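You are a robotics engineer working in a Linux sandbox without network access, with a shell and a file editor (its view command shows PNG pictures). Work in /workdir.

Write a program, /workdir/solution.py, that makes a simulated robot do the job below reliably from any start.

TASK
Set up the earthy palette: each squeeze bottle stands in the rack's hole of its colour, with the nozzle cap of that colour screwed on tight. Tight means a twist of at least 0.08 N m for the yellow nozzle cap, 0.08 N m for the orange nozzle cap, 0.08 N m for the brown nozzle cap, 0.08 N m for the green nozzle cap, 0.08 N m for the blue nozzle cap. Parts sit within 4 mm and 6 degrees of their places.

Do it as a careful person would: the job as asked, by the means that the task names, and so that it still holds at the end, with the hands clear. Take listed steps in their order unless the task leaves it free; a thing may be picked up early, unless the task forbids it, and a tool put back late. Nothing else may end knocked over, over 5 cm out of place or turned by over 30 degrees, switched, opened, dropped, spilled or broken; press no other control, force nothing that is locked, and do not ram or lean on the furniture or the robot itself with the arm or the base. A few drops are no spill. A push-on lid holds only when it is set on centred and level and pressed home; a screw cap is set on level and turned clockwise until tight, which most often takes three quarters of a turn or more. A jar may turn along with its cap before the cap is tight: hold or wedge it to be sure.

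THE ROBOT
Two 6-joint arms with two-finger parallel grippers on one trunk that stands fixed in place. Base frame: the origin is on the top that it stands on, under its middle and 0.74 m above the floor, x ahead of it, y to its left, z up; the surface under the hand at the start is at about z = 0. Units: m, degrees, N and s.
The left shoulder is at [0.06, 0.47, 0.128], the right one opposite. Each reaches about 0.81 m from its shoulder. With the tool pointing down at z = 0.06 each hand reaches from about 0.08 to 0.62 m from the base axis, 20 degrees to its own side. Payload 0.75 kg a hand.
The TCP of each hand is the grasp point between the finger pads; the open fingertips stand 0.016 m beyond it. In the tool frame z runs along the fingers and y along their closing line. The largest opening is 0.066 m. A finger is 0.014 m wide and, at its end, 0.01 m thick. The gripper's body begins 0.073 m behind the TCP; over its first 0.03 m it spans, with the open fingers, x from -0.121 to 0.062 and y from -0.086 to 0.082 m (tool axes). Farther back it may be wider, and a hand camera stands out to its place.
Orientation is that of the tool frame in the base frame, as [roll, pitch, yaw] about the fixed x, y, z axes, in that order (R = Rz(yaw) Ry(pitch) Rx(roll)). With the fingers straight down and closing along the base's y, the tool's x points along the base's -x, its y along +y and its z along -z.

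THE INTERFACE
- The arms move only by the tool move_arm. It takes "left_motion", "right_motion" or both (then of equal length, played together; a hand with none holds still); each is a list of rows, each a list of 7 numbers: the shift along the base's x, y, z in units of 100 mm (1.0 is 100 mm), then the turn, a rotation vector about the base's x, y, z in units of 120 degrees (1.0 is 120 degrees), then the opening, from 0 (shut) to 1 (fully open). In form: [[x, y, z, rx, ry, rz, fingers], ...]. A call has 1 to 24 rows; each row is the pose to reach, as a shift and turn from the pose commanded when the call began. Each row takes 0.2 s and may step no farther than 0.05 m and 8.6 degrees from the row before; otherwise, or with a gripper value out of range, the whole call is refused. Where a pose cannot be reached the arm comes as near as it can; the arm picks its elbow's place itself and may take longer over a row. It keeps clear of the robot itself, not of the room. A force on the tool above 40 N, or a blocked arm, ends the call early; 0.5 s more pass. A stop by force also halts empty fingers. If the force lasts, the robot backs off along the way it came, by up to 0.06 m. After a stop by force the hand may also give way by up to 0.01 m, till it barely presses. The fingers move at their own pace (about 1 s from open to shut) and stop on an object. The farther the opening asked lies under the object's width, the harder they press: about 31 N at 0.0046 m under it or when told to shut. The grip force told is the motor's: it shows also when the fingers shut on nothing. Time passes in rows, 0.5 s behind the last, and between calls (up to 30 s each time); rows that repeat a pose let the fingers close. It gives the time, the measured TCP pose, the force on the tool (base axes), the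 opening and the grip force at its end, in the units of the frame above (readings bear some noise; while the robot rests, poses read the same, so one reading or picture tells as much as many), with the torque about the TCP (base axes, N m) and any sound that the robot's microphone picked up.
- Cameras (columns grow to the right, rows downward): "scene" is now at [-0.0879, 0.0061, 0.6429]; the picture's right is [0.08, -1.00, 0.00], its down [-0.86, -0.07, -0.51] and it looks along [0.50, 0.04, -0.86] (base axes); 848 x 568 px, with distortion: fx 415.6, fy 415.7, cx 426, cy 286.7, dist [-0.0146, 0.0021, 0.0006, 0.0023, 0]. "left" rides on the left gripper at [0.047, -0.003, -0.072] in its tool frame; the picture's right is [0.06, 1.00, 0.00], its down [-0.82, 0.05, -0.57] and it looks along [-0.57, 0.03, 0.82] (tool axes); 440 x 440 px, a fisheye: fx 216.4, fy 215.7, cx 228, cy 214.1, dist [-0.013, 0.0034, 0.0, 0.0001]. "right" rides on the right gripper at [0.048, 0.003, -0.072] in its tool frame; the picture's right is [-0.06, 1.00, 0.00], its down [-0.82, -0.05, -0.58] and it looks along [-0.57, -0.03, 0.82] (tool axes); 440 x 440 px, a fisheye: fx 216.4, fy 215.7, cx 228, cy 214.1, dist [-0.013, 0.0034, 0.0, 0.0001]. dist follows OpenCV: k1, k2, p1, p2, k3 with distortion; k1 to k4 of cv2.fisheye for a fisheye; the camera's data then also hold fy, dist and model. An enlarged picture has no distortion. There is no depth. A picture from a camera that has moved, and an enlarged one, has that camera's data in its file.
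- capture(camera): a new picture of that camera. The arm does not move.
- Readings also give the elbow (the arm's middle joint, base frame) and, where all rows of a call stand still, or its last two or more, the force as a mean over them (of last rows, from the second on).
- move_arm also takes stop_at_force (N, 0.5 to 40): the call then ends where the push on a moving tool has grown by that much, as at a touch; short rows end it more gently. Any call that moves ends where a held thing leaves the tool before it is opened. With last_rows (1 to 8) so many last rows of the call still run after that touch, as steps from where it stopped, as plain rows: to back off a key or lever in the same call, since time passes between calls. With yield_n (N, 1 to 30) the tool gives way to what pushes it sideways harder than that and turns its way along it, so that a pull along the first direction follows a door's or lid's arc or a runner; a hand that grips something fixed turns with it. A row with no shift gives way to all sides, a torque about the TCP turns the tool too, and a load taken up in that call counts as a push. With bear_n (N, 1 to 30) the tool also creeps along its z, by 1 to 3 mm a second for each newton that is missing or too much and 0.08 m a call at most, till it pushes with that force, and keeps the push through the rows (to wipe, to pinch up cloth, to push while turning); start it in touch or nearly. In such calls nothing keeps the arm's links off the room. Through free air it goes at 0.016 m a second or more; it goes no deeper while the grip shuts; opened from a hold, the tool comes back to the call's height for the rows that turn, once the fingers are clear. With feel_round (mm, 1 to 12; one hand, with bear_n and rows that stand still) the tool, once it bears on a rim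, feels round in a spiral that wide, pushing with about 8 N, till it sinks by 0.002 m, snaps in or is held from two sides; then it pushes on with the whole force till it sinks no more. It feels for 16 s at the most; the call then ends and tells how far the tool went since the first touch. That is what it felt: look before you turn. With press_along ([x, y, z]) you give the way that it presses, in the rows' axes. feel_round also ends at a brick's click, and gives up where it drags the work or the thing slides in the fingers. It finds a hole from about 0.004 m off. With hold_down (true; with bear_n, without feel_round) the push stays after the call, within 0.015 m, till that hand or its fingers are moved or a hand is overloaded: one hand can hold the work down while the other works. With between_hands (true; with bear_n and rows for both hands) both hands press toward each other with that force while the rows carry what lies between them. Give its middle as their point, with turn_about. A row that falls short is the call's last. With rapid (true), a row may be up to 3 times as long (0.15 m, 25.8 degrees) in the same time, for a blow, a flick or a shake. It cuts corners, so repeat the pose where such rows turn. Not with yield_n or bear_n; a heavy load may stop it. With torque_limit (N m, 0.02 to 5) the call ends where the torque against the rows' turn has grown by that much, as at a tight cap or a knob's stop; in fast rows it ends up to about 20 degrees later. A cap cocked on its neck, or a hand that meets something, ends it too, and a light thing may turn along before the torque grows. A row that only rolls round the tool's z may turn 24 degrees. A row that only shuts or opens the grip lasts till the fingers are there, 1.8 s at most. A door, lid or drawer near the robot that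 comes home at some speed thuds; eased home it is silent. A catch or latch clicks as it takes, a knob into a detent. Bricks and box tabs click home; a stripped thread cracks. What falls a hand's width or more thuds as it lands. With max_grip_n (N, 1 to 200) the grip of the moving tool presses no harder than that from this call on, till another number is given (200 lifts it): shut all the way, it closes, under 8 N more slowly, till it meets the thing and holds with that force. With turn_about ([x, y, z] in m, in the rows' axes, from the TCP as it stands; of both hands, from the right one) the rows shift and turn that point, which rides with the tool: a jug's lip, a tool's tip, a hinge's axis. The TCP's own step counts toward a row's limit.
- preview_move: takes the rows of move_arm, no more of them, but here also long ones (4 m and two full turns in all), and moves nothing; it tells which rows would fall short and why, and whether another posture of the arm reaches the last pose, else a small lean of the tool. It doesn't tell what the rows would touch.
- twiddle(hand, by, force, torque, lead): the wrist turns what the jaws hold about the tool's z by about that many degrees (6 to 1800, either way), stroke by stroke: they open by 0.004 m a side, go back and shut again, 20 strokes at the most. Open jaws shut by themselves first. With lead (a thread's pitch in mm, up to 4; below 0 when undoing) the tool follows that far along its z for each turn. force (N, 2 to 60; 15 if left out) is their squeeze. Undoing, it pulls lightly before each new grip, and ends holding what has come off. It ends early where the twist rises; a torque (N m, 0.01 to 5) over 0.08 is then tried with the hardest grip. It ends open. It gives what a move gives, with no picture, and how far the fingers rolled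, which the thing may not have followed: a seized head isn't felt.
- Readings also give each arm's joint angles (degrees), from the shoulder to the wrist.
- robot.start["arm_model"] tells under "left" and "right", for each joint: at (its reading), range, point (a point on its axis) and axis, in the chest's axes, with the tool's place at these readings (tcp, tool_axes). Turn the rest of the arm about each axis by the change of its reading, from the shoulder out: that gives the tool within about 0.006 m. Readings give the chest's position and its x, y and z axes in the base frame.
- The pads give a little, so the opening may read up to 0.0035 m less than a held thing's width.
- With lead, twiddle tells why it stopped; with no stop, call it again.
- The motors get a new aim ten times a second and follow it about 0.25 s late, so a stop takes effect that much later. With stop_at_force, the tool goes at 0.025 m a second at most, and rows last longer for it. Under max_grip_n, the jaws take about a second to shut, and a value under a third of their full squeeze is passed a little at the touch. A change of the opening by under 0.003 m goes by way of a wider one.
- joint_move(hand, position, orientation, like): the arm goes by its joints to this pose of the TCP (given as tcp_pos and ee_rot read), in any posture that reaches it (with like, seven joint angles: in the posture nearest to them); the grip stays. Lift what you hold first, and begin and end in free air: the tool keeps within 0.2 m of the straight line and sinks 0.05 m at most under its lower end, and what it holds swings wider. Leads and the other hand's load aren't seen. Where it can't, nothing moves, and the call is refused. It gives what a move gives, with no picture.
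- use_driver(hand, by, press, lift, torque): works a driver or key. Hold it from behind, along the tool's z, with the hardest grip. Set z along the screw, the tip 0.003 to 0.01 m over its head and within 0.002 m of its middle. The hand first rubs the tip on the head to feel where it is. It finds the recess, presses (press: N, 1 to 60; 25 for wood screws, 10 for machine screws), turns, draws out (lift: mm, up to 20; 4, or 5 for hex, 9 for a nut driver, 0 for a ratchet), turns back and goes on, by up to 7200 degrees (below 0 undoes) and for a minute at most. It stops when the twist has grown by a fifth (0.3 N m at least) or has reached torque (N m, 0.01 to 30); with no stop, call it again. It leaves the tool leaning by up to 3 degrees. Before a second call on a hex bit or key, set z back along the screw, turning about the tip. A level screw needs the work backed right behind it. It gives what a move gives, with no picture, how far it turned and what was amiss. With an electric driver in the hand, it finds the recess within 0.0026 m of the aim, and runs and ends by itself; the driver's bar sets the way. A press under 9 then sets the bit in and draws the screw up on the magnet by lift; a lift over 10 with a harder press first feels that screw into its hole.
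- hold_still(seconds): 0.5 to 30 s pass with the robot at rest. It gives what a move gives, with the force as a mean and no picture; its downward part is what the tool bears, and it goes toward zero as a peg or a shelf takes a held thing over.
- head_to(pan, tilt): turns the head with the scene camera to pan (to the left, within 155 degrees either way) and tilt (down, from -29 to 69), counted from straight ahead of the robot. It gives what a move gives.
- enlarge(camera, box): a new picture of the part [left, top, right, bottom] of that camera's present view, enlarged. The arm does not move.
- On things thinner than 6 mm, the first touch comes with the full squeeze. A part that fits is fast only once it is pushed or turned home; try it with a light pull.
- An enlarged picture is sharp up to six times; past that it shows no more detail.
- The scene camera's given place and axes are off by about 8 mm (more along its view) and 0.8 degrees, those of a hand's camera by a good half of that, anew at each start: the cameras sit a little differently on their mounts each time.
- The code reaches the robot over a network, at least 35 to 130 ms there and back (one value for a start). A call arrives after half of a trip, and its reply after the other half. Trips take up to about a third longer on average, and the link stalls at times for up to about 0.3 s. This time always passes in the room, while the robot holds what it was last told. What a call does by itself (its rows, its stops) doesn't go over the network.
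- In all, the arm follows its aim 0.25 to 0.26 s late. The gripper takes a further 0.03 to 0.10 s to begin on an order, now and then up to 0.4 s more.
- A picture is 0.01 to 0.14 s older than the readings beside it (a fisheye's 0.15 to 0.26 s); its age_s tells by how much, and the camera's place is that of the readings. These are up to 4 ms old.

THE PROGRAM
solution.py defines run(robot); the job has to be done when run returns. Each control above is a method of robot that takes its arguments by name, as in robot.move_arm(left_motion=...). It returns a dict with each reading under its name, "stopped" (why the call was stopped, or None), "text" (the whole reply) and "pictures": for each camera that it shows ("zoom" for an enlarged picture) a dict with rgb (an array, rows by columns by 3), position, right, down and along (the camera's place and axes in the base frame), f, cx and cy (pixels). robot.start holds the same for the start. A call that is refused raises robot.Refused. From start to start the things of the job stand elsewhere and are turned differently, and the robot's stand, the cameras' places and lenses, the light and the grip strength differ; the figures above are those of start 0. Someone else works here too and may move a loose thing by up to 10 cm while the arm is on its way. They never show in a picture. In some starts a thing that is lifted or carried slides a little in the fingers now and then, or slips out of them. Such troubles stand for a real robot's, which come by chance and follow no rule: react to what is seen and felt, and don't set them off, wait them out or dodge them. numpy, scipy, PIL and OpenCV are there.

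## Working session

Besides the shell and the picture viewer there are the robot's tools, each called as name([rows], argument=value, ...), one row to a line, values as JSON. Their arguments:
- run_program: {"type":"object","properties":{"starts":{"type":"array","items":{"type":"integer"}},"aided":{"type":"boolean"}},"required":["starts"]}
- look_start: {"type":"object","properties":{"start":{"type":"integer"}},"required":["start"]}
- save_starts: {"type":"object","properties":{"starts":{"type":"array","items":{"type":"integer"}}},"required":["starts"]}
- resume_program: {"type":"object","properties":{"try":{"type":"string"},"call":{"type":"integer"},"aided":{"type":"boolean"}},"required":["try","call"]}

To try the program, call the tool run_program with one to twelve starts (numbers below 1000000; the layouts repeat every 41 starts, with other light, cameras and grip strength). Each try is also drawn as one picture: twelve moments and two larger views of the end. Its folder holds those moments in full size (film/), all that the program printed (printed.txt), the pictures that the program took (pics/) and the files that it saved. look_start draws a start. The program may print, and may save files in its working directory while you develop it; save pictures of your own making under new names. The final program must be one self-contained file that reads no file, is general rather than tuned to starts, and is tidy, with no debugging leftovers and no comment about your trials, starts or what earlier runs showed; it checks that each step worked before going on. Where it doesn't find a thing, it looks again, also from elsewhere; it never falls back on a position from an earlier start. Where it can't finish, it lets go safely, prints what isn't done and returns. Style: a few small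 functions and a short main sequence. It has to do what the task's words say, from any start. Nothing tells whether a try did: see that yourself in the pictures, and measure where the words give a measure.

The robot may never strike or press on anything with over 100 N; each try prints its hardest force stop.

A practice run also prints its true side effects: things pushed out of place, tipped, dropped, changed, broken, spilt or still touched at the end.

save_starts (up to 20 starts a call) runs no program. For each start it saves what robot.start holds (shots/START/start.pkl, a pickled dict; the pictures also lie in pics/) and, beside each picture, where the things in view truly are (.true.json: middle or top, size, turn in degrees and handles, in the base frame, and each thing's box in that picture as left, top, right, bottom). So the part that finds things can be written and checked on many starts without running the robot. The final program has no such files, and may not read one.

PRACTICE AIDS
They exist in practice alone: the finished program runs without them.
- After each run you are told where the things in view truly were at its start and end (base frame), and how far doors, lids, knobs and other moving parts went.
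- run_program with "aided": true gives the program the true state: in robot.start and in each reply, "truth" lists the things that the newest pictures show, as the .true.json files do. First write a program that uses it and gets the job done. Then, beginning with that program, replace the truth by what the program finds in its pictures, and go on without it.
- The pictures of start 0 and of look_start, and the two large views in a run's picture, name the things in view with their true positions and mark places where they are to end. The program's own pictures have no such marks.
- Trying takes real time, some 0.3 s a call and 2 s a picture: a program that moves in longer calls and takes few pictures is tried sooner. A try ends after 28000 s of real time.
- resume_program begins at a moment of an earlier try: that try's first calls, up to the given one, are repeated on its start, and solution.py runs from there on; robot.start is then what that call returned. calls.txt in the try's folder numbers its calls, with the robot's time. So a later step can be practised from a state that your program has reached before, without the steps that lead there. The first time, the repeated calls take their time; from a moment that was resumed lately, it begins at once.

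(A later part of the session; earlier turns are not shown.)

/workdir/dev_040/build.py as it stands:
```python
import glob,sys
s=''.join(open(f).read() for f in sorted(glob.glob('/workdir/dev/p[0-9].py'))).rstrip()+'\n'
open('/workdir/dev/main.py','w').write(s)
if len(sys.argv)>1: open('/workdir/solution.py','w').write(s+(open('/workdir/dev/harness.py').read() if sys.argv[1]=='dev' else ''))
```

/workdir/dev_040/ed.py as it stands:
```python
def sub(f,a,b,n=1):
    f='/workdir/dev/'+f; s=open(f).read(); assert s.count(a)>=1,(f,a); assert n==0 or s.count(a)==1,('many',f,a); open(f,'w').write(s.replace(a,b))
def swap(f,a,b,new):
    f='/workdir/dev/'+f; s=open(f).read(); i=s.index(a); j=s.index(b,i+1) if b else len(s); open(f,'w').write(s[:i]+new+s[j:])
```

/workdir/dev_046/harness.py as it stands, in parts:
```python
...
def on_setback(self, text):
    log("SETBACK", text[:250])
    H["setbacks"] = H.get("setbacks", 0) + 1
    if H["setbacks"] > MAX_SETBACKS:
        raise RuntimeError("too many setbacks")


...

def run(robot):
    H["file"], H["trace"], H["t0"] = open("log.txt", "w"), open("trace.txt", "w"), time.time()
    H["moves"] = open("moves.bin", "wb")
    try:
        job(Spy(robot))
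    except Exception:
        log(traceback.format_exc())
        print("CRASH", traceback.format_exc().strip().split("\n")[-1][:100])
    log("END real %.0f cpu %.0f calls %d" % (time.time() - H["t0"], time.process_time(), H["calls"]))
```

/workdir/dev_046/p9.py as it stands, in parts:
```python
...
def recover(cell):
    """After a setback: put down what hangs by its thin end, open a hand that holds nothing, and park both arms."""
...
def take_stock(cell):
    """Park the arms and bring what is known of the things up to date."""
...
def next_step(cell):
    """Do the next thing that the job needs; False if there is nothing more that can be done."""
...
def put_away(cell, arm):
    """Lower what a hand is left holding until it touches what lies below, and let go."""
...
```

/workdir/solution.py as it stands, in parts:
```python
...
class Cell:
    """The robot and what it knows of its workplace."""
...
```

run_program(starts=[494,496,498,500,501,502,504,507,508,510], aided=true)

```text
start 494: the program ran to its end; ended at 935 s after 523 calls; force stops 0; side effects: none; picture: runs/047_start494/film.png
truly, at the start (base frame, m): paint bottle rack middle [0.244, 0.144, 0.031], turned 178.0 degrees; yellow squeeze bottle middle [0.445, 0.042, 0.065], turned 101.0 degrees; orange squeeze bottle middle [0.361, 0.331, 0.065], turned -48.0 degrees; brown squeeze bottle middle [0.19, 0.373, 0.065], turned 96.0 degrees; green squeeze bottle middle [0.46, 0.332, 0.065], turned 62.0 degrees; blue squeeze bottle middle [0.56, 0.397, 0.02], turned 91.0 degrees; yellow nozzle cap middle [0.276, 0.041, 0.037], turned 65.0 degrees; orange nozzle cap middle [0.214, -0.002, 0.037], turned 30.0 degrees; brown nozzle cap middle [0.35, -0.327, 0.037],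 turned 120.0 degrees; green nozzle cap middle [0.212, -0.223, 0.037], turned 73.0 degrees; blue nozzle cap middle [0.209, -0.094, 0.037], turned -70.0 degrees; bottle work board middle [0.342, 0.039, 0.007], turned -89.0 degrees; palette leaflet middle [0.625, 0.039, 0.133], turned -90.0 degrees
truly, at the end (base frame, m): paint bottle rack middle [0.243, 0.145, 0.031], turned 178.0 degrees; yellow squeeze bottle middle [0.371, 0.132, 0.073], turned -13.0 degrees; orange squeeze bottle middle [0.307, 0.135, 0.073], turned -119.0 degrees; brown squeeze bottle middle [0.243, 0.137, 0.073], turned 83.0 degrees; green squeeze bottle middle [0.18, 0.141, 0.073], turned -14.0 degrees; blue squeeze bottle middle [0.115, 0.143, 0.073], turned 52.0 degrees; yellow nozzle cap middle [0.371, 0.132, 0.133], turned 80.0 degrees; orange nozzle cap middle [0.307, 0.135, 0.133], turned 13.0 degrees; brown nozzle cap middle [0.243, 0.137, 0.133], turned 72.0 degrees; green nozzle cap middle [0.18, 0.141, 0.133], turned 4.0 degrees; blue nozzle cap middle [0.115, 0.143, 0.133], turned -52.0 degrees
Setback: the fingers did not close on the orange cap
Done.

start 496: the program ran to its end; ended at 994 s after 544 calls; force stops 0; side effects: none; picture: runs/047_start496/film.png
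truly, at the start (base frame, m): paint bottle rack middle [0.278, -0.04, 0.031], turned 104.0 degrees; yellow squeeze bottle middle [0.14, 0.117, 0.065], turned -61.0 degrees; orange squeeze bottle middle [0.385, 0.208, 0.065], turned 68.0 degrees; brown squeeze bottle middle [0.501, 0.366, 0.02], turned 92.0 degrees; green squeeze bottle middle [0.256, 0.416, 0.051], turned -102.0 degrees; blue squeeze bottle middle [0.164, 0.376, 0.051], turned -21.0 degrees; yellow nozzle cap middle [0.299, -0.441, 0.011], turned 25.0 degrees; orange nozzle cap middle [0.201, -0.354, 0.037], turned -2.0 degrees; brown nozzle cap middle [0.433, -0.337, 0.037], turned -33.0 degrees; green nozzle cap middle [0.317, -0.325, 0.037], turned -60.0 degrees; blue nozzle cap middle [0.195, -0.297, 0.037], turned 175.0 degrees; bottle work board middle [0.287, -0.014, 0.007], turned -89.0 degrees; palette leaflet middle [0.573, -0.032, 0.133], turned -90.0 degrees
truly, at the end (base frame, m): paint bottle rack middle [0.278, -0.04, 0.031], turned 104.0 degrees; yellow squeeze bottle middle [0.302, -0.167, 0.073], turned -77.0 degrees; orange squeeze bottle middle [0.286, -0.105, 0.073], turned 80.0 degrees; brown squeeze bottle middle [0.27, -0.044, 0.073], turned -89.0 degrees; green squeeze bottle middle [0.256, 0.021, 0.073], turned 164.0 degrees; blue squeeze bottle middle [0.241, 0.081, 0.073], turned -63.0 degrees; yellow nozzle cap middle [0.302, -0.167, 0.133], turned 13.0 degrees; orange nozzle cap middle [0.286, -0.105, 0.133], turned -2.0 degrees; brown nozzle cap middle [0.27, -0.044, 0.133], turned -8.0 degrees; green nozzle cap middle [0.256, 0.021, 0.133], turned 87.0 degrees; blue nozzle cap middle [0.241, 0.081, 0.133], turned -45.0 degrees
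Done.

start 498: the program ran to its end; ended at 931 s after 508 calls; force stops 0; side effects: none; picture: runs/047_start498/film.png
truly, at the start (base frame, m): paint bottle rack middle [0.331, -0.067, 0.031], turned -102.0 degrees; yellow squeeze bottle middle [0.347, 0.228, 0.065], turned -19.0 degrees; orange squeeze bottle middle [0.238, 0.248, 0.065], turned 129.0 degrees; brown squeeze bottle middle [0.088, 0.264, 0.02], turned 92.0 degrees; green squeeze bottle middle [0.549, 0.303, 0.02], turned 89.0 degrees; blue squeeze bottle middle [0.171, 0.135, 0.065], turned -60.0 degrees; yellow nozzle cap middle [0.076, -0.237, 0.011], turned -152.0 degrees; orange nozzle cap middle [0.328, -0.293, 0.037], turned 152.0 degrees; brown nozzle cap middle [0.169, -0.145, 0.037], turned 75.0 degrees; green nozzle cap middle [0.444, 0.015, 0.037], turned -165.0 degrees; blue nozzle cap middle [0.224, -0.272, 0.037], turned 110.0 degrees; bottle work board middle [0.309, -0.002, 0.007], turned -90.0 degrees; palette leaflet middle [0.577, -0.002, 0.133], turned -90.0 degrees
truly, at the end (base frame, m): paint bottle rack middle [0.33, -0.067, 0.031], turned -102.0 degrees; yellow squeeze bottle middle [0.364, 0.056, 0.073], turned -42.0 degrees; orange squeeze bottle middle [0.35, -0.006, 0.073], turned 120.0 degrees; brown squeeze bottle middle [0.336, -0.069, 0.073], turned -149.0 degrees; green squeeze bottle middle [0.323, -0.131, 0.073], turned 50.0 degrees; blue squeeze bottle middle [0.31, -0.194, 0.073], turned -74.0 degrees; yellow nozzle cap middle [0.364, 0.056, 0.133], turned 42.0 degrees; orange nozzle cap middle [0.35, -0.006, 0.133], turned -158.0 degrees; brown nozzle cap middle [0.336, -0.069, 0.133], turned 40.0 degrees; green nozzle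 cap middle [0.323, -0.131, 0.133], turned 98.0 degrees; blue nozzle cap middle [0.31, -0.194, 0.133], turned 62.0 degrees
Done.

start 500: the program ran to its end; ended at 1098 s after 593 calls; force stops 0; side effects: none; picture: runs/047_start500/film.png
truly, at the start (base frame, m): paint bottle rack middle [0.295, 0.017, 0.031], turned 46.0 degrees; yellow squeeze bottle middle [0.122, 0.222, 0.02], turned -88.0 degrees; orange squeeze bottle middle [0.542, 0.329, 0.051], turned 76.0 degrees; brown squeeze bottle middle [0.436, 0.207, 0.065], turned 44.0 degrees; green squeeze bottle middle [0.273, 0.211, 0.065], turned 33.0 degrees; blue squeeze bottle middle [0.227, 0.361, 0.065], turned -163.0 degrees; yellow nozzle cap middle [0.264, -0.373, 0.011], turned -6.0 degrees; orange nozzle cap middle [0.484, -0.213, 0.037], turned 11.0 degrees; brown nozzle cap middle [0.152, -0.282, 0.011], turned -148.0 degrees; green nozzle cap middle [0.537, -0.252, 0.023], turned -115.0 degrees; blue nozzle cap middle [0.429, -0.31, 0.037], turned 91.0 degrees; bottle work board middle [0.359, 0.048, 0.007], turned -90.0 degrees; palette leaflet middle [0.627, 0.048, 0.133], turned -90.0 degrees
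truly, at the end (base frame, m): paint bottle rack middle [0.295, 0.016, 0.031], turned 46.0 degrees; yellow squeeze bottle middle [0.201, -0.071, 0.073], turned -160.0 degrees; orange squeeze bottle middle [0.246, -0.025, 0.073], turned 56.0 degrees; brown squeeze bottle middle [0.289, 0.021, 0.073], turned 72.0 degrees; green squeeze bottle middle [0.335, 0.068, 0.073], turned -13.0 degrees; blue squeeze bottle middle [0.38, 0.114, 0.073], turned 107.0 degrees; yellow nozzle cap middle [0.201, -0.071, 0.133], turned -104.0 degrees; orange nozzle cap middle [0.246, -0.025, 0.133], turned 24.0 degrees; brown nozzle cap middle [0.289, 0.021, 0.133], turned -128.0 degrees; green nozzle cap middle [0.335, 0.068, 0.133], turned -67.0 degrees; blue nozzle cap middle [0.38, 0.114, 0.133], turned 70.0 degrees
Setback: there is no free way for the left arm
Setback: the green cap is no longer there
Done.

start 501: the program ran to its end; ended at 866 s after 497 calls; force stops 0; side effects: none; picture: runs/047_start501/film.png
truly, at the start (base frame, m): paint bottle rack middle [0.291, -0.008, 0.031], turned -89.0 degrees; yellow squeeze bottle middle [0.448, 0.353, 0.065], turned 150.0 degrees; orange squeeze bottle middle [0.358, 0.21, 0.065], turned -144.0 degrees; brown squeeze bottle middle [0.414, 0.035, 0.065], turned 31.0 degrees; green squeeze bottle middle [0.051, 0.175, 0.02], turned -85.0 degrees; blue squeeze bottle middle [0.28, 0.321, 0.065], turned 3.0 degrees; yellow nozzle cap middle [0.274, -0.229, 0.037], turned -80.0 degrees; orange nozzle cap middle [0.421, -0.04, 0.037], turned -39.0 degrees; brown nozzle cap middle [0.174, -0.214, 0.037], turned -153.0 degrees; green nozzle cap middle [0.381, -0.096, 0.037], turned 89.0 degrees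; blue nozzle cap middle [0.151, -0.028, 0.037], turned -88.0 degrees; bottle work board middle [0.298, -0.008, 0.007], turned -89.0 degrees; palette leaflet middle [0.587, 0.043, 0.133], turned -90.0 degrees
truly, at the end (base frame, m): paint bottle rack middle [0.291, -0.008, 0.031], turned -89.0 degrees; yellow squeeze bottle middle [0.295, 0.121, 0.073], turned 64.0 degrees; orange squeeze bottle middle [0.297, 0.057, 0.073], turned 157.0 degrees; brown squeeze bottle middle [0.298, -0.008, 0.073], turned -2.0 degrees; green squeeze bottle middle [0.3, -0.072, 0.073], turned 128.0 degrees; blue squeeze bottle middle [0.3, -0.137, 0.073], turned 11.0 degrees; yellow nozzle cap middle [0.295, 0.121, 0.133], turned -171.0 degrees; orange nozzle cap middle [0.297, 0.057, 0.133], turned -33.0 degrees; brown nozzle cap middle [0.298, -0.008, 0.133], turned -178.0 degrees; green nozzle cap middle [0.3, -0.072, 0.133], turned 127.0 degrees; blue nozzle cap middle [0.3, -0.137, 0.133], turned -136.0 degrees
Done.

start 502: the program ran to its end; ended at 915 s after 525 calls; force stops 0; side effects: none; picture: runs/047_start502/film.png
truly, at the start (base frame, m): paint bottle rack middle [0.338, -0.032, 0.031], turned -79.0 degrees; yellow squeeze bottle middle [0.376, 0.366, 0.065], turned -31.0 degrees; orange squeeze bottle middle [0.284, 0.355, 0.065], turned 85.0 degrees; brown squeeze bottle middle [0.262, 0.204, 0.065], turned 53.0 degrees; green squeeze bottle middle [0.168, 0.29, 0.065], turned -171.0 degrees; blue squeeze bottle middle [0.052, -0.111, 0.02], turned -87.0 degrees; yellow nozzle cap middle [0.207, 0.002, 0.037], turned -101.0 degrees; orange nozzle cap middle [0.348, -0.351, 0.037], turned 21.0 degrees; brown nozzle cap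 middle [0.277, -0.411, 0.023], turned 175.0 degrees; green nozzle cap middle [0.135, -0.319, 0.037], turned 94.0 degrees; blue nozzle cap middle [0.264, -0.295, 0.037], turned 32.0 degrees; bottle work board middle [0.259, -0.002, 0.007], turned -90.0 degrees; palette leaflet middle [0.527, -0.002, 0.133], turned -90.0 degrees
truly, at the end (base frame, m): paint bottle rack middle [0.338, -0.032, 0.031], turned -79.0 degrees; yellow squeeze bottle middle [0.319, 0.096, 0.073], turned -108.0 degrees; orange squeeze bottle middle [0.332, 0.033, 0.073], turned 10.0 degrees; brown squeeze bottle middle [0.344, -0.03, 0.073], turned 57.0 degrees; green squeeze bottle middle [0.356, -0.092, 0.073], turned -138.0 degrees; blue squeeze bottle middle [0.369, -0.155, 0.073], turned 135.0 degrees; yellow nozzle cap middle [0.319, 0.096, 0.133], turned -118.0 degrees; orange nozzle cap middle [0.332, 0.033, 0.133], turned 97.0 degrees; brown nozzle cap middle [0.344, -0.03, 0.133], turned 130.0 degrees; green nozzle cap middle [0.356, -0.092, 0.133], turned 37.0 degrees; blue nozzle cap middle [0.369, -0.155, 0.133], turned -38.0 degrees
Setback: the blue cap is no longer there
Done.

start 504: the program ran to its end; ended at 851 s after 487 calls; force stops 0; side effects: none; picture: runs/047_start504/film.png
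truly, at the start (base frame, m): paint bottle rack middle [0.331, -0.01, 0.031], turned -89.0 degrees; yellow squeeze bottle middle [0.371, 0.354, 0.065], turned -113.0 degrees; orange squeeze bottle middle [0.212, 0.107, 0.065], turned 5.0 degrees; brown squeeze bottle middle [0.46, 0.047, 0.065], turned -113.0 degrees; green squeeze bottle middle [0.365, 0.445, 0.02], turned -1.0 degrees; blue squeeze bottle middle [0.234, 0.263, 0.065], turned 66.0 degrees; yellow nozzle cap middle [0.238, -0.125, 0.037], turned 12.0 degrees; orange nozzle cap middle [0.313, -0.342, 0.037], turned -176.0 degrees; brown nozzle cap middle [0.378, -0.346, 0.037], turned 7.0 degrees; green nozzle cap middle [0.408, -0.178, 0.037], turned -49.0 degrees; blue nozzle cap middle [0.191, -0.056, 0.037], turned -4.0 degrees; bottle work board middle [0.338, -0.009, 0.007], turned -89.0 degrees; palette leaflet middle [0.634, -0.152, 0.133], turned -91.0 degrees
truly, at the end (base frame, m): paint bottle rack middle [0.33, -0.01, 0.031], turned -89.0 degrees; yellow squeeze bottle middle [0.334, 0.118, 0.073], turned -161.0 degrees; orange squeeze bottle middle [0.335, 0.055, 0.073], turned -13.0 degrees; brown squeeze bottle middle [0.337, -0.011, 0.073], turned -102.0 degrees; green squeeze bottle middle [0.339, -0.075, 0.073], turned -130.0 degrees; blue squeeze bottle middle [0.339, -0.139, 0.073], turned 103.0 degrees; yellow nozzle cap middle [0.334, 0.118, 0.133], turned -29.0 degrees; orange nozzle cap middle [0.335, 0.055, 0.133], turned -109.0 degrees; brown nozzle cap middle [0.337, -0.011, 0.133], turned 23.0 degrees; green nozzle cap middle [0.339, -0.075, 0.133], turned -12.0 degrees; blue nozzle cap middle [0.339, -0.139, 0.133], turned -39.0 degrees; palette leaflet middle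 [0.634, -0.152, 0.133], turned -91.0 degrees; folded yellow t-shirt middle [0.209, 0.739, 0.031], turned -89.0 degrees; folded yellow t-shirt middle [0.201, 0.742, 0.01], turned -91.0 degrees
Done.

start 507: the program ran to its end; ended at 881 s after 544 calls; force stops 0; side effects: none; picture: runs/047_start507/film.png
truly, at the start (base frame, m): paint bottle rack middle [0.294, -0.021, 0.031], turned -91.0 degrees; yellow squeeze bottle middle [0.344, 0.29, 0.065], turned -134.0 degrees; orange squeeze bottle middle [0.153, 0.223, 0.065], turned -176.0 degrees; brown squeeze bottle middle [0.406, 0.087, 0.065], turned -61.0 degrees; green squeeze bottle middle [0.197, 0.4, 0.051], turned 36.0 degrees; blue squeeze bottle middle [0.161, 0.131, 0.065], turned -8.0 degrees; yellow nozzle cap middle [0.439, -0.037, 0.037], turned 60.0 degrees; orange nozzle cap middle [0.316, -0.312, 0.037], turned -153.0 degrees; brown nozzle cap middle [0.428, -0.215, 0.037], turned 148.0 degrees; green nozzle cap middle [0.162, -0.204, 0.037], turned 66.0 degrees; blue nozzle cap middle [0.212, -0.359, 0.037], turned 37.0 degrees; bottle work board middle [0.301, -0.021, 0.007], turned -91.0 degrees; palette leaflet middle [0.577, -0.002, 0.133], turned -90.0 degrees
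truly, at the end (base frame, m): paint bottle rack middle [0.294, -0.022, 0.031], turned -91.0 degrees; yellow squeeze bottle middle [0.303, 0.107, 0.073], turned -178.0 degrees; orange squeeze bottle middle [0.301, 0.043, 0.073], turned -178.0 degrees; brown squeeze bottle middle [0.302, -0.021, 0.073], turned -100.0 degrees; green squeeze bottle middle [0.301, -0.087, 0.073], turned -179.0 degrees; blue squeeze bottle middle [0.3, -0.15, 0.073], turned -21.0 degrees; yellow nozzle cap middle [0.303, 0.107, 0.133], turned 91.0 degrees; orange nozzle cap middle [0.301, 0.043, 0.133], turned -105.0 degrees; brown nozzle cap middle [0.302, -0.021, 0.133], turned 134.0 degrees; green nozzle cap middle [0.301, -0.087, 0.133], turned 38.0 degrees; blue nozzle cap middle [0.3, -0.15, 0.133], turned 36.0 degrees
Setback: the yellow cap is no longer there
Done.

start 508: the program ran to its end; ended at 1055 s after 617 calls; force stops 0; side effects: none; picture: runs/047_start508/film.png
truly, at the start (base frame, m): paint bottle rack middle [0.179, 0.047, 0.031], turned 78.0 degrees; yellow squeeze bottle middle [0.434, 0.185, 0.065], turned 164.0 degrees; orange squeeze bottle middle [0.528, 0.335, 0.02], turned -90.0 degrees; brown squeeze bottle middle [0.397, -0.056, 0.065], turned 49.0 degrees; green squeeze bottle middle [0.225, 0.298, 0.065], turned -164.0 degrees; blue squeeze bottle middle [0.318, 0.489, 0.02], turned -1.0 degrees; yellow nozzle cap middle [0.397, -0.337, 0.037], turned -52.0 degrees; orange nozzle cap middle [0.459, -0.275, 0.037], turned -57.0 degrees; brown nozzle cap middle [0.344, -0.362, 0.023], turned 137.0 degrees; green nozzle cap middle [0.238, -0.409, 0.023], turned -163.0 degrees; blue nozzle cap middle [0.135, -0.258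, 0.023], turned 59.0 degrees; bottle work board middle [0.305, 0.031, 0.007], turned -89.0 degrees; palette leaflet middle [0.58, -0.021, 0.133], turned -90.0 degrees
truly, at the end (base frame, m): paint bottle rack middle [0.179, 0.047, 0.031], turned 78.0 degrees; yellow squeeze bottle middle [0.147, -0.078, 0.073], turned -51.0 degrees; orange squeeze bottle middle [0.159, -0.013, 0.073], turned 82.0 degrees; brown squeeze bottle middle [0.174, 0.049, 0.073], turned 34.0 degrees; green squeeze bottle middle [0.186, 0.112, 0.073], turned 126.0 degrees; blue squeeze bottle middle [0.198, 0.175, 0.073], turned 19.0 degrees; yellow nozzle cap middle [0.147, -0.078, 0.133], turned -168.0 degrees; orange nozzle cap middle [0.159, -0.013, 0.133], turned -8.0 degrees; brown nozzle cap middle [0.174, 0.049, 0.133], turned 95.0 degrees; green nozzle cap middle [0.186, 0.112, 0.133], turned -140.0 degrees; blue nozzle cap middle [0.198, 0.175, 0.133], turned -17.0 degrees
Setback: the right arm was stopped: stopped in row 7 (right hand): the held thing left the tool; the commanded pose is now the measured one
Setback: the orange bottle has slipped
Setback: the left arm was stopped: stopped in row 1 (left hand): the held thing left the tool; the commanded pose is now the measured one
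Setback: the orange bottle has slipped
Setback: the left arm was stopped: stopped in row 1 (left hand): the held thing left the tool; the commanded pose is now the measured one
Done.

start 510: the program ran to its end; ended at 963 s after 527 calls; force stops 0; side effects: none; picture: runs/047_start510/film.png
truly, at the start (base frame, m): paint bottle rack middle [0.268, -0.07, 0.031], turned -101.0 degrees; yellow squeeze bottle middle [0.307, 0.332, 0.065], turned -142.0 degrees; orange squeeze bottle middle [0.057, 0.084, 0.02], turned -102.0 degrees; brown squeeze bottle middle [0.419, 0.434, 0.02], turned 171.0 degrees; green squeeze bottle middle [0.164, 0.304, 0.065], turned 119.0 degrees; blue squeeze bottle middle [0.366, 0.185, 0.065], turned -163.0 degrees; yellow nozzle cap middle [0.374, 0.024, 0.037], turned 72.0 degrees; orange nozzle cap middle [0.276, -0.353, 0.037], turned -76.0 degrees; brown nozzle cap middle [0.306, -0.303, 0.037], turned 125.0 degrees; green nozzle cap middle [0.156, 0.002, 0.037], turned -116.0 degrees; blue nozzle cap middle [0.43, -0.138, 0.037], turned -36.0 degrees; bottle work board middle [0.3, -0.025, 0.007], turned -92.0 degrees; palette leaflet middle [0.586, -0.118, 0.133], turned -90.0 degrees
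truly, at the end (base frame, m): paint bottle rack middle [0.267, -0.071, 0.031], turned -101.0 degrees; yellow squeeze bottle middle [0.299, 0.054, 0.073], turned 139.0 degrees; orange squeeze bottle middle [0.287, -0.011, 0.073], turned 133.0 degrees; brown squeeze bottle middle [0.275, -0.074, 0.073], turned 67.0 degrees; green squeeze bottle middle [0.262, -0.137, 0.073], turned 157.0 degrees; blue squeeze bottle middle [0.25, -0.199, 0.073], turned -148.0 degrees; yellow nozzle cap middle [0.299, 0.054, 0.133], turned 54.0 degrees; orange nozzle cap middle [0.287, -0.011, 0.133], turned -53.0 degrees; brown nozzle cap middle [0.275, -0.074, 0.133], turned 105.0 degrees; green nozzle cap middle [0.262, -0.137, 0.133], turned -163.0 degrees; blue nozzle cap middle [0.25, -0.199, 0.133], turned -50.0 degrees; palette leaflet middle [0.586, -0.118, 0.133], turned -90.0 degrees
Setback: the yellow cap is no longer there
Done.
```

```bash
cd /workdir/runs; grep -B3 -A3 SETBACK 047_start508/log.txt | cut -c1-150; echo; grep -B6 -A6 "did not close" 047_start494/log.txt | cut -c1-150; echo;  grep -B3 -A4 "no free way" 047_start500/log.txt | cut -c1-150; for d in 047_*; do tail -6 $d/log.txt | grep -o "in place .* 0\.[0-9]*" | awk '{printf "%s ",$4}'; echo; done
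```

```text
 184    sink True [ 0.  -0.5  1.3] 
 190 MOVE brB right cost 2.5 home lean 0 tilts [10. 10.] real 339
 199   locate brB [-1.  -0.7  3.8] tilt 0/0 v027
 208 SETBACK the right arm was stopped: stopped in row 7 (right hand): the held thing left the tool; the commanded pose is now the measured one
 208 RECOVER
 216   locate brB [-1.7 -0.3  0.5] tilt 0/0 v028
 216 MOVE yeB left cost 2.5 home lean 0 tilts [10. 10.] real 375
--
 366    hold [ 2.5 -1.8  1.8] tilt 88/88 pinch [ 0.3 -0.7  5.3] [-57.3  -0.3  -2.3] True v040
 378 MOVE orB left cost 6.6 [430. 195.  14.] lean 0 tilts [40. 50.] real 607
 389   locate orB [ 1.7 -2.  -0.3] tilt 91/90 v041
 396 SETBACK the orange bottle has slipped
 396 RECOVER
 397 SETBACK the left arm was stopped: stopped in row 1 (left hand): the held thing left the tool; the commanded pose is now the measured one
 397 RECOVER
 406   locate orB [ 2.7  0.7 -2.7] tilt 89/90 v042
 406 MOVE orB left cost 6.8 [340. 195.  14.] lean 0 tilts [39.4 50. ] real 643
--
 439    hold [ 2.4 -1.1  1.4] tilt 1/1 pinch [ 0.1 -0.5  6.2] [ 44.1  -0.4 -36.6] True v045
 452 MOVE orB left cost 2.3 home lean 0 tilts [0. 0.] real 682
 456   locate orB [ 1.5 -4.4  0.5] tilt 0/0 v046
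 464 SETBACK the orange bottle has slipped
 464 RECOVER
 465 SETBACK the left arm was stopped: stopped in row 1 (left hand): the held thing left the tool; the commanded pose is now the measured one
 465 RECOVER
 472   locate orB [-0.  -0.1  0.5] tilt 0/0 v047
 472 MOVE orB left cost 2.3 home lean 0 tilts [0. 0.] real 701

 360   locate blB [-0.9 -0.6 -0.6] tilt 89/90 v039
 367    hold [-1.  -0.1  0.7] tilt 89/90 pinch [2.2 0.8 5.5] [-43.3   0.2 -37.5] True v040
 375    hold [-0.1 -1.6 -0.4] tilt 1/1 pinch [ 0.9 -0.3  5.4] [-44.4   0.2 -36.3] True v041
 382    sink True [ 0.1 -0.8 -0.7] 
 390 MOVE orC left cost 2.3 home lean 0 tilts [0. 0.] real 606
 396   locate orC [ 1.5 -0.4 -0.4] tilt 0/0 v042
 403 SETBACK the fingers did not close on the orange cap
 403 RECOVER
 413   doubted orC  [-6.5 49.6 -0.4] tilt 0/0
 413   locate orC [ 0.3 -0.8  1.3] tilt 0/0 v043
 413 MOVE yeC left cost 2.4 home lean 0 tilts [0. 0.] real 630
 421   locate yeC [ 1.5  0.1 -0.5] tilt 0/0 v044
 430    hold [ 1.6 -0.6 -0.6] tilt 0/0 pinch [ 0.  -0.4  6. ] [ -0.7   0.  -57.3] True v045

 306 MOVE yeB left cost 5.9 home lean 0 tilts [48.2 40. ] real 481
 312   locate yeB [1.9 2.2 0.6] tilt 90/90 v036
 321    hold [2.  2.2 0.2] tilt 90/90 pinch [-1.   0.4  8.4] [ 37.    0.3 -43.8] True v037
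 321 SETBACK there is no free way for the left arm
 321 RECOVER
 333 MOVE yeB left cost 4.4 [130.  15.   0.] lean 0 tilts [-1. 40.] real 533
 344    hold [0.3 1.9 0. ] tilt 1/1 pinch [-0.4  0.7  8.4] [ 36.8  -0.1 -43.9] True v038
 357 MOVE yeB right cost 2.3 home lean 0 tilts [0. 0.] real 562
0.81 0.92 0.57 0.71 0.80 
0.95 0.96 0.94 0.87 0.93 
0.91 0.85 0.84 0.86 0.88 
0.89 0.86 0.83 0.85 
0.91 0.86 0.93 0.83 0.92 
0.78 0.94 0.92 0.84 0.88 
0.88 0.88 0.88 0.98 0.83 
0.93 0.91 0.85 0.81 0.93 
0.73 0.76 0.79 0.83 0.81 
0.95 0.83 0.89 0.91 0.83 
```

```bash
cd /workdir/dev; cat > e16.py <<'EOF'
from ed import *
swap('p9.py','def run(robot):',None,'''def run(robot):
    cell, patience, upset = Cell(robot), 30, False
    for _ in range(100):
        try:
            if upset:
                recover(cell)
            upset = False
            take_stock(cell)
            if not cell.undone() or patience <= 0:
                break
            if not next_step(cell):
                patience, cell.sweeps = patience - 10, 0
        except Exception as setback:  # whatever went wrong, the hands are cleared and the scene is looked at anew
            print("Setback:", setback)
            patience, upset = patience - 1, True
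    for arm in cell.arms:
        put_away(cell, arm)
    undone = ", ".join(f"{thing.colour} {thing.shape.name}" for thing in cell.undone())
    print("Not done: " + undone if undone else "Done.")
''')
sub('harness.py','raise RuntimeError("too many setbacks")','raise KeyboardInterrupt("too many setbacks")')
sub('harness.py','    except Exception:\n','    except BaseException:\n')
EOF
python e16.py; python build.py final; cd ..; python -c "import ast;ast.parse(open('solution.py').read())"; grep -n "open(\|truth\|pickle\|HARNESS\|print(" solution.py; wc -l solution.py; tail -22 solution.py
```

```text
1513:            print("Setback:", setback)
1518:    print("Not done: " + undone if undone else "Done.")
1518 solution.py
            let_go(arm, min(arm.width + 0.015, WIDEST))


def run(robot):
    cell, patience, upset = Cell(robot), 30, False
    for _ in range(100):
        try:
            if upset:
                recover(cell)
            upset = False
            take_stock(cell)
            if not cell.undone() or patience <= 0:
                break
            if not next_step(cell):
                patience, cell.sweeps = patience - 10, 0
        except Exception as setback:  # whatever went wrong, the hands are cleared and the scene is looked at anew
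            print("Setback:", setback)
            patience, upset = patience - 1, True
    for arm in cell.arms:
        put_away(cell, arm)
    undone = ", ".join(f"{thing.colour} {thing.shape.name}" for thing in cell.undone())
    print("Not done: " + undone if undone else "Done.")
```

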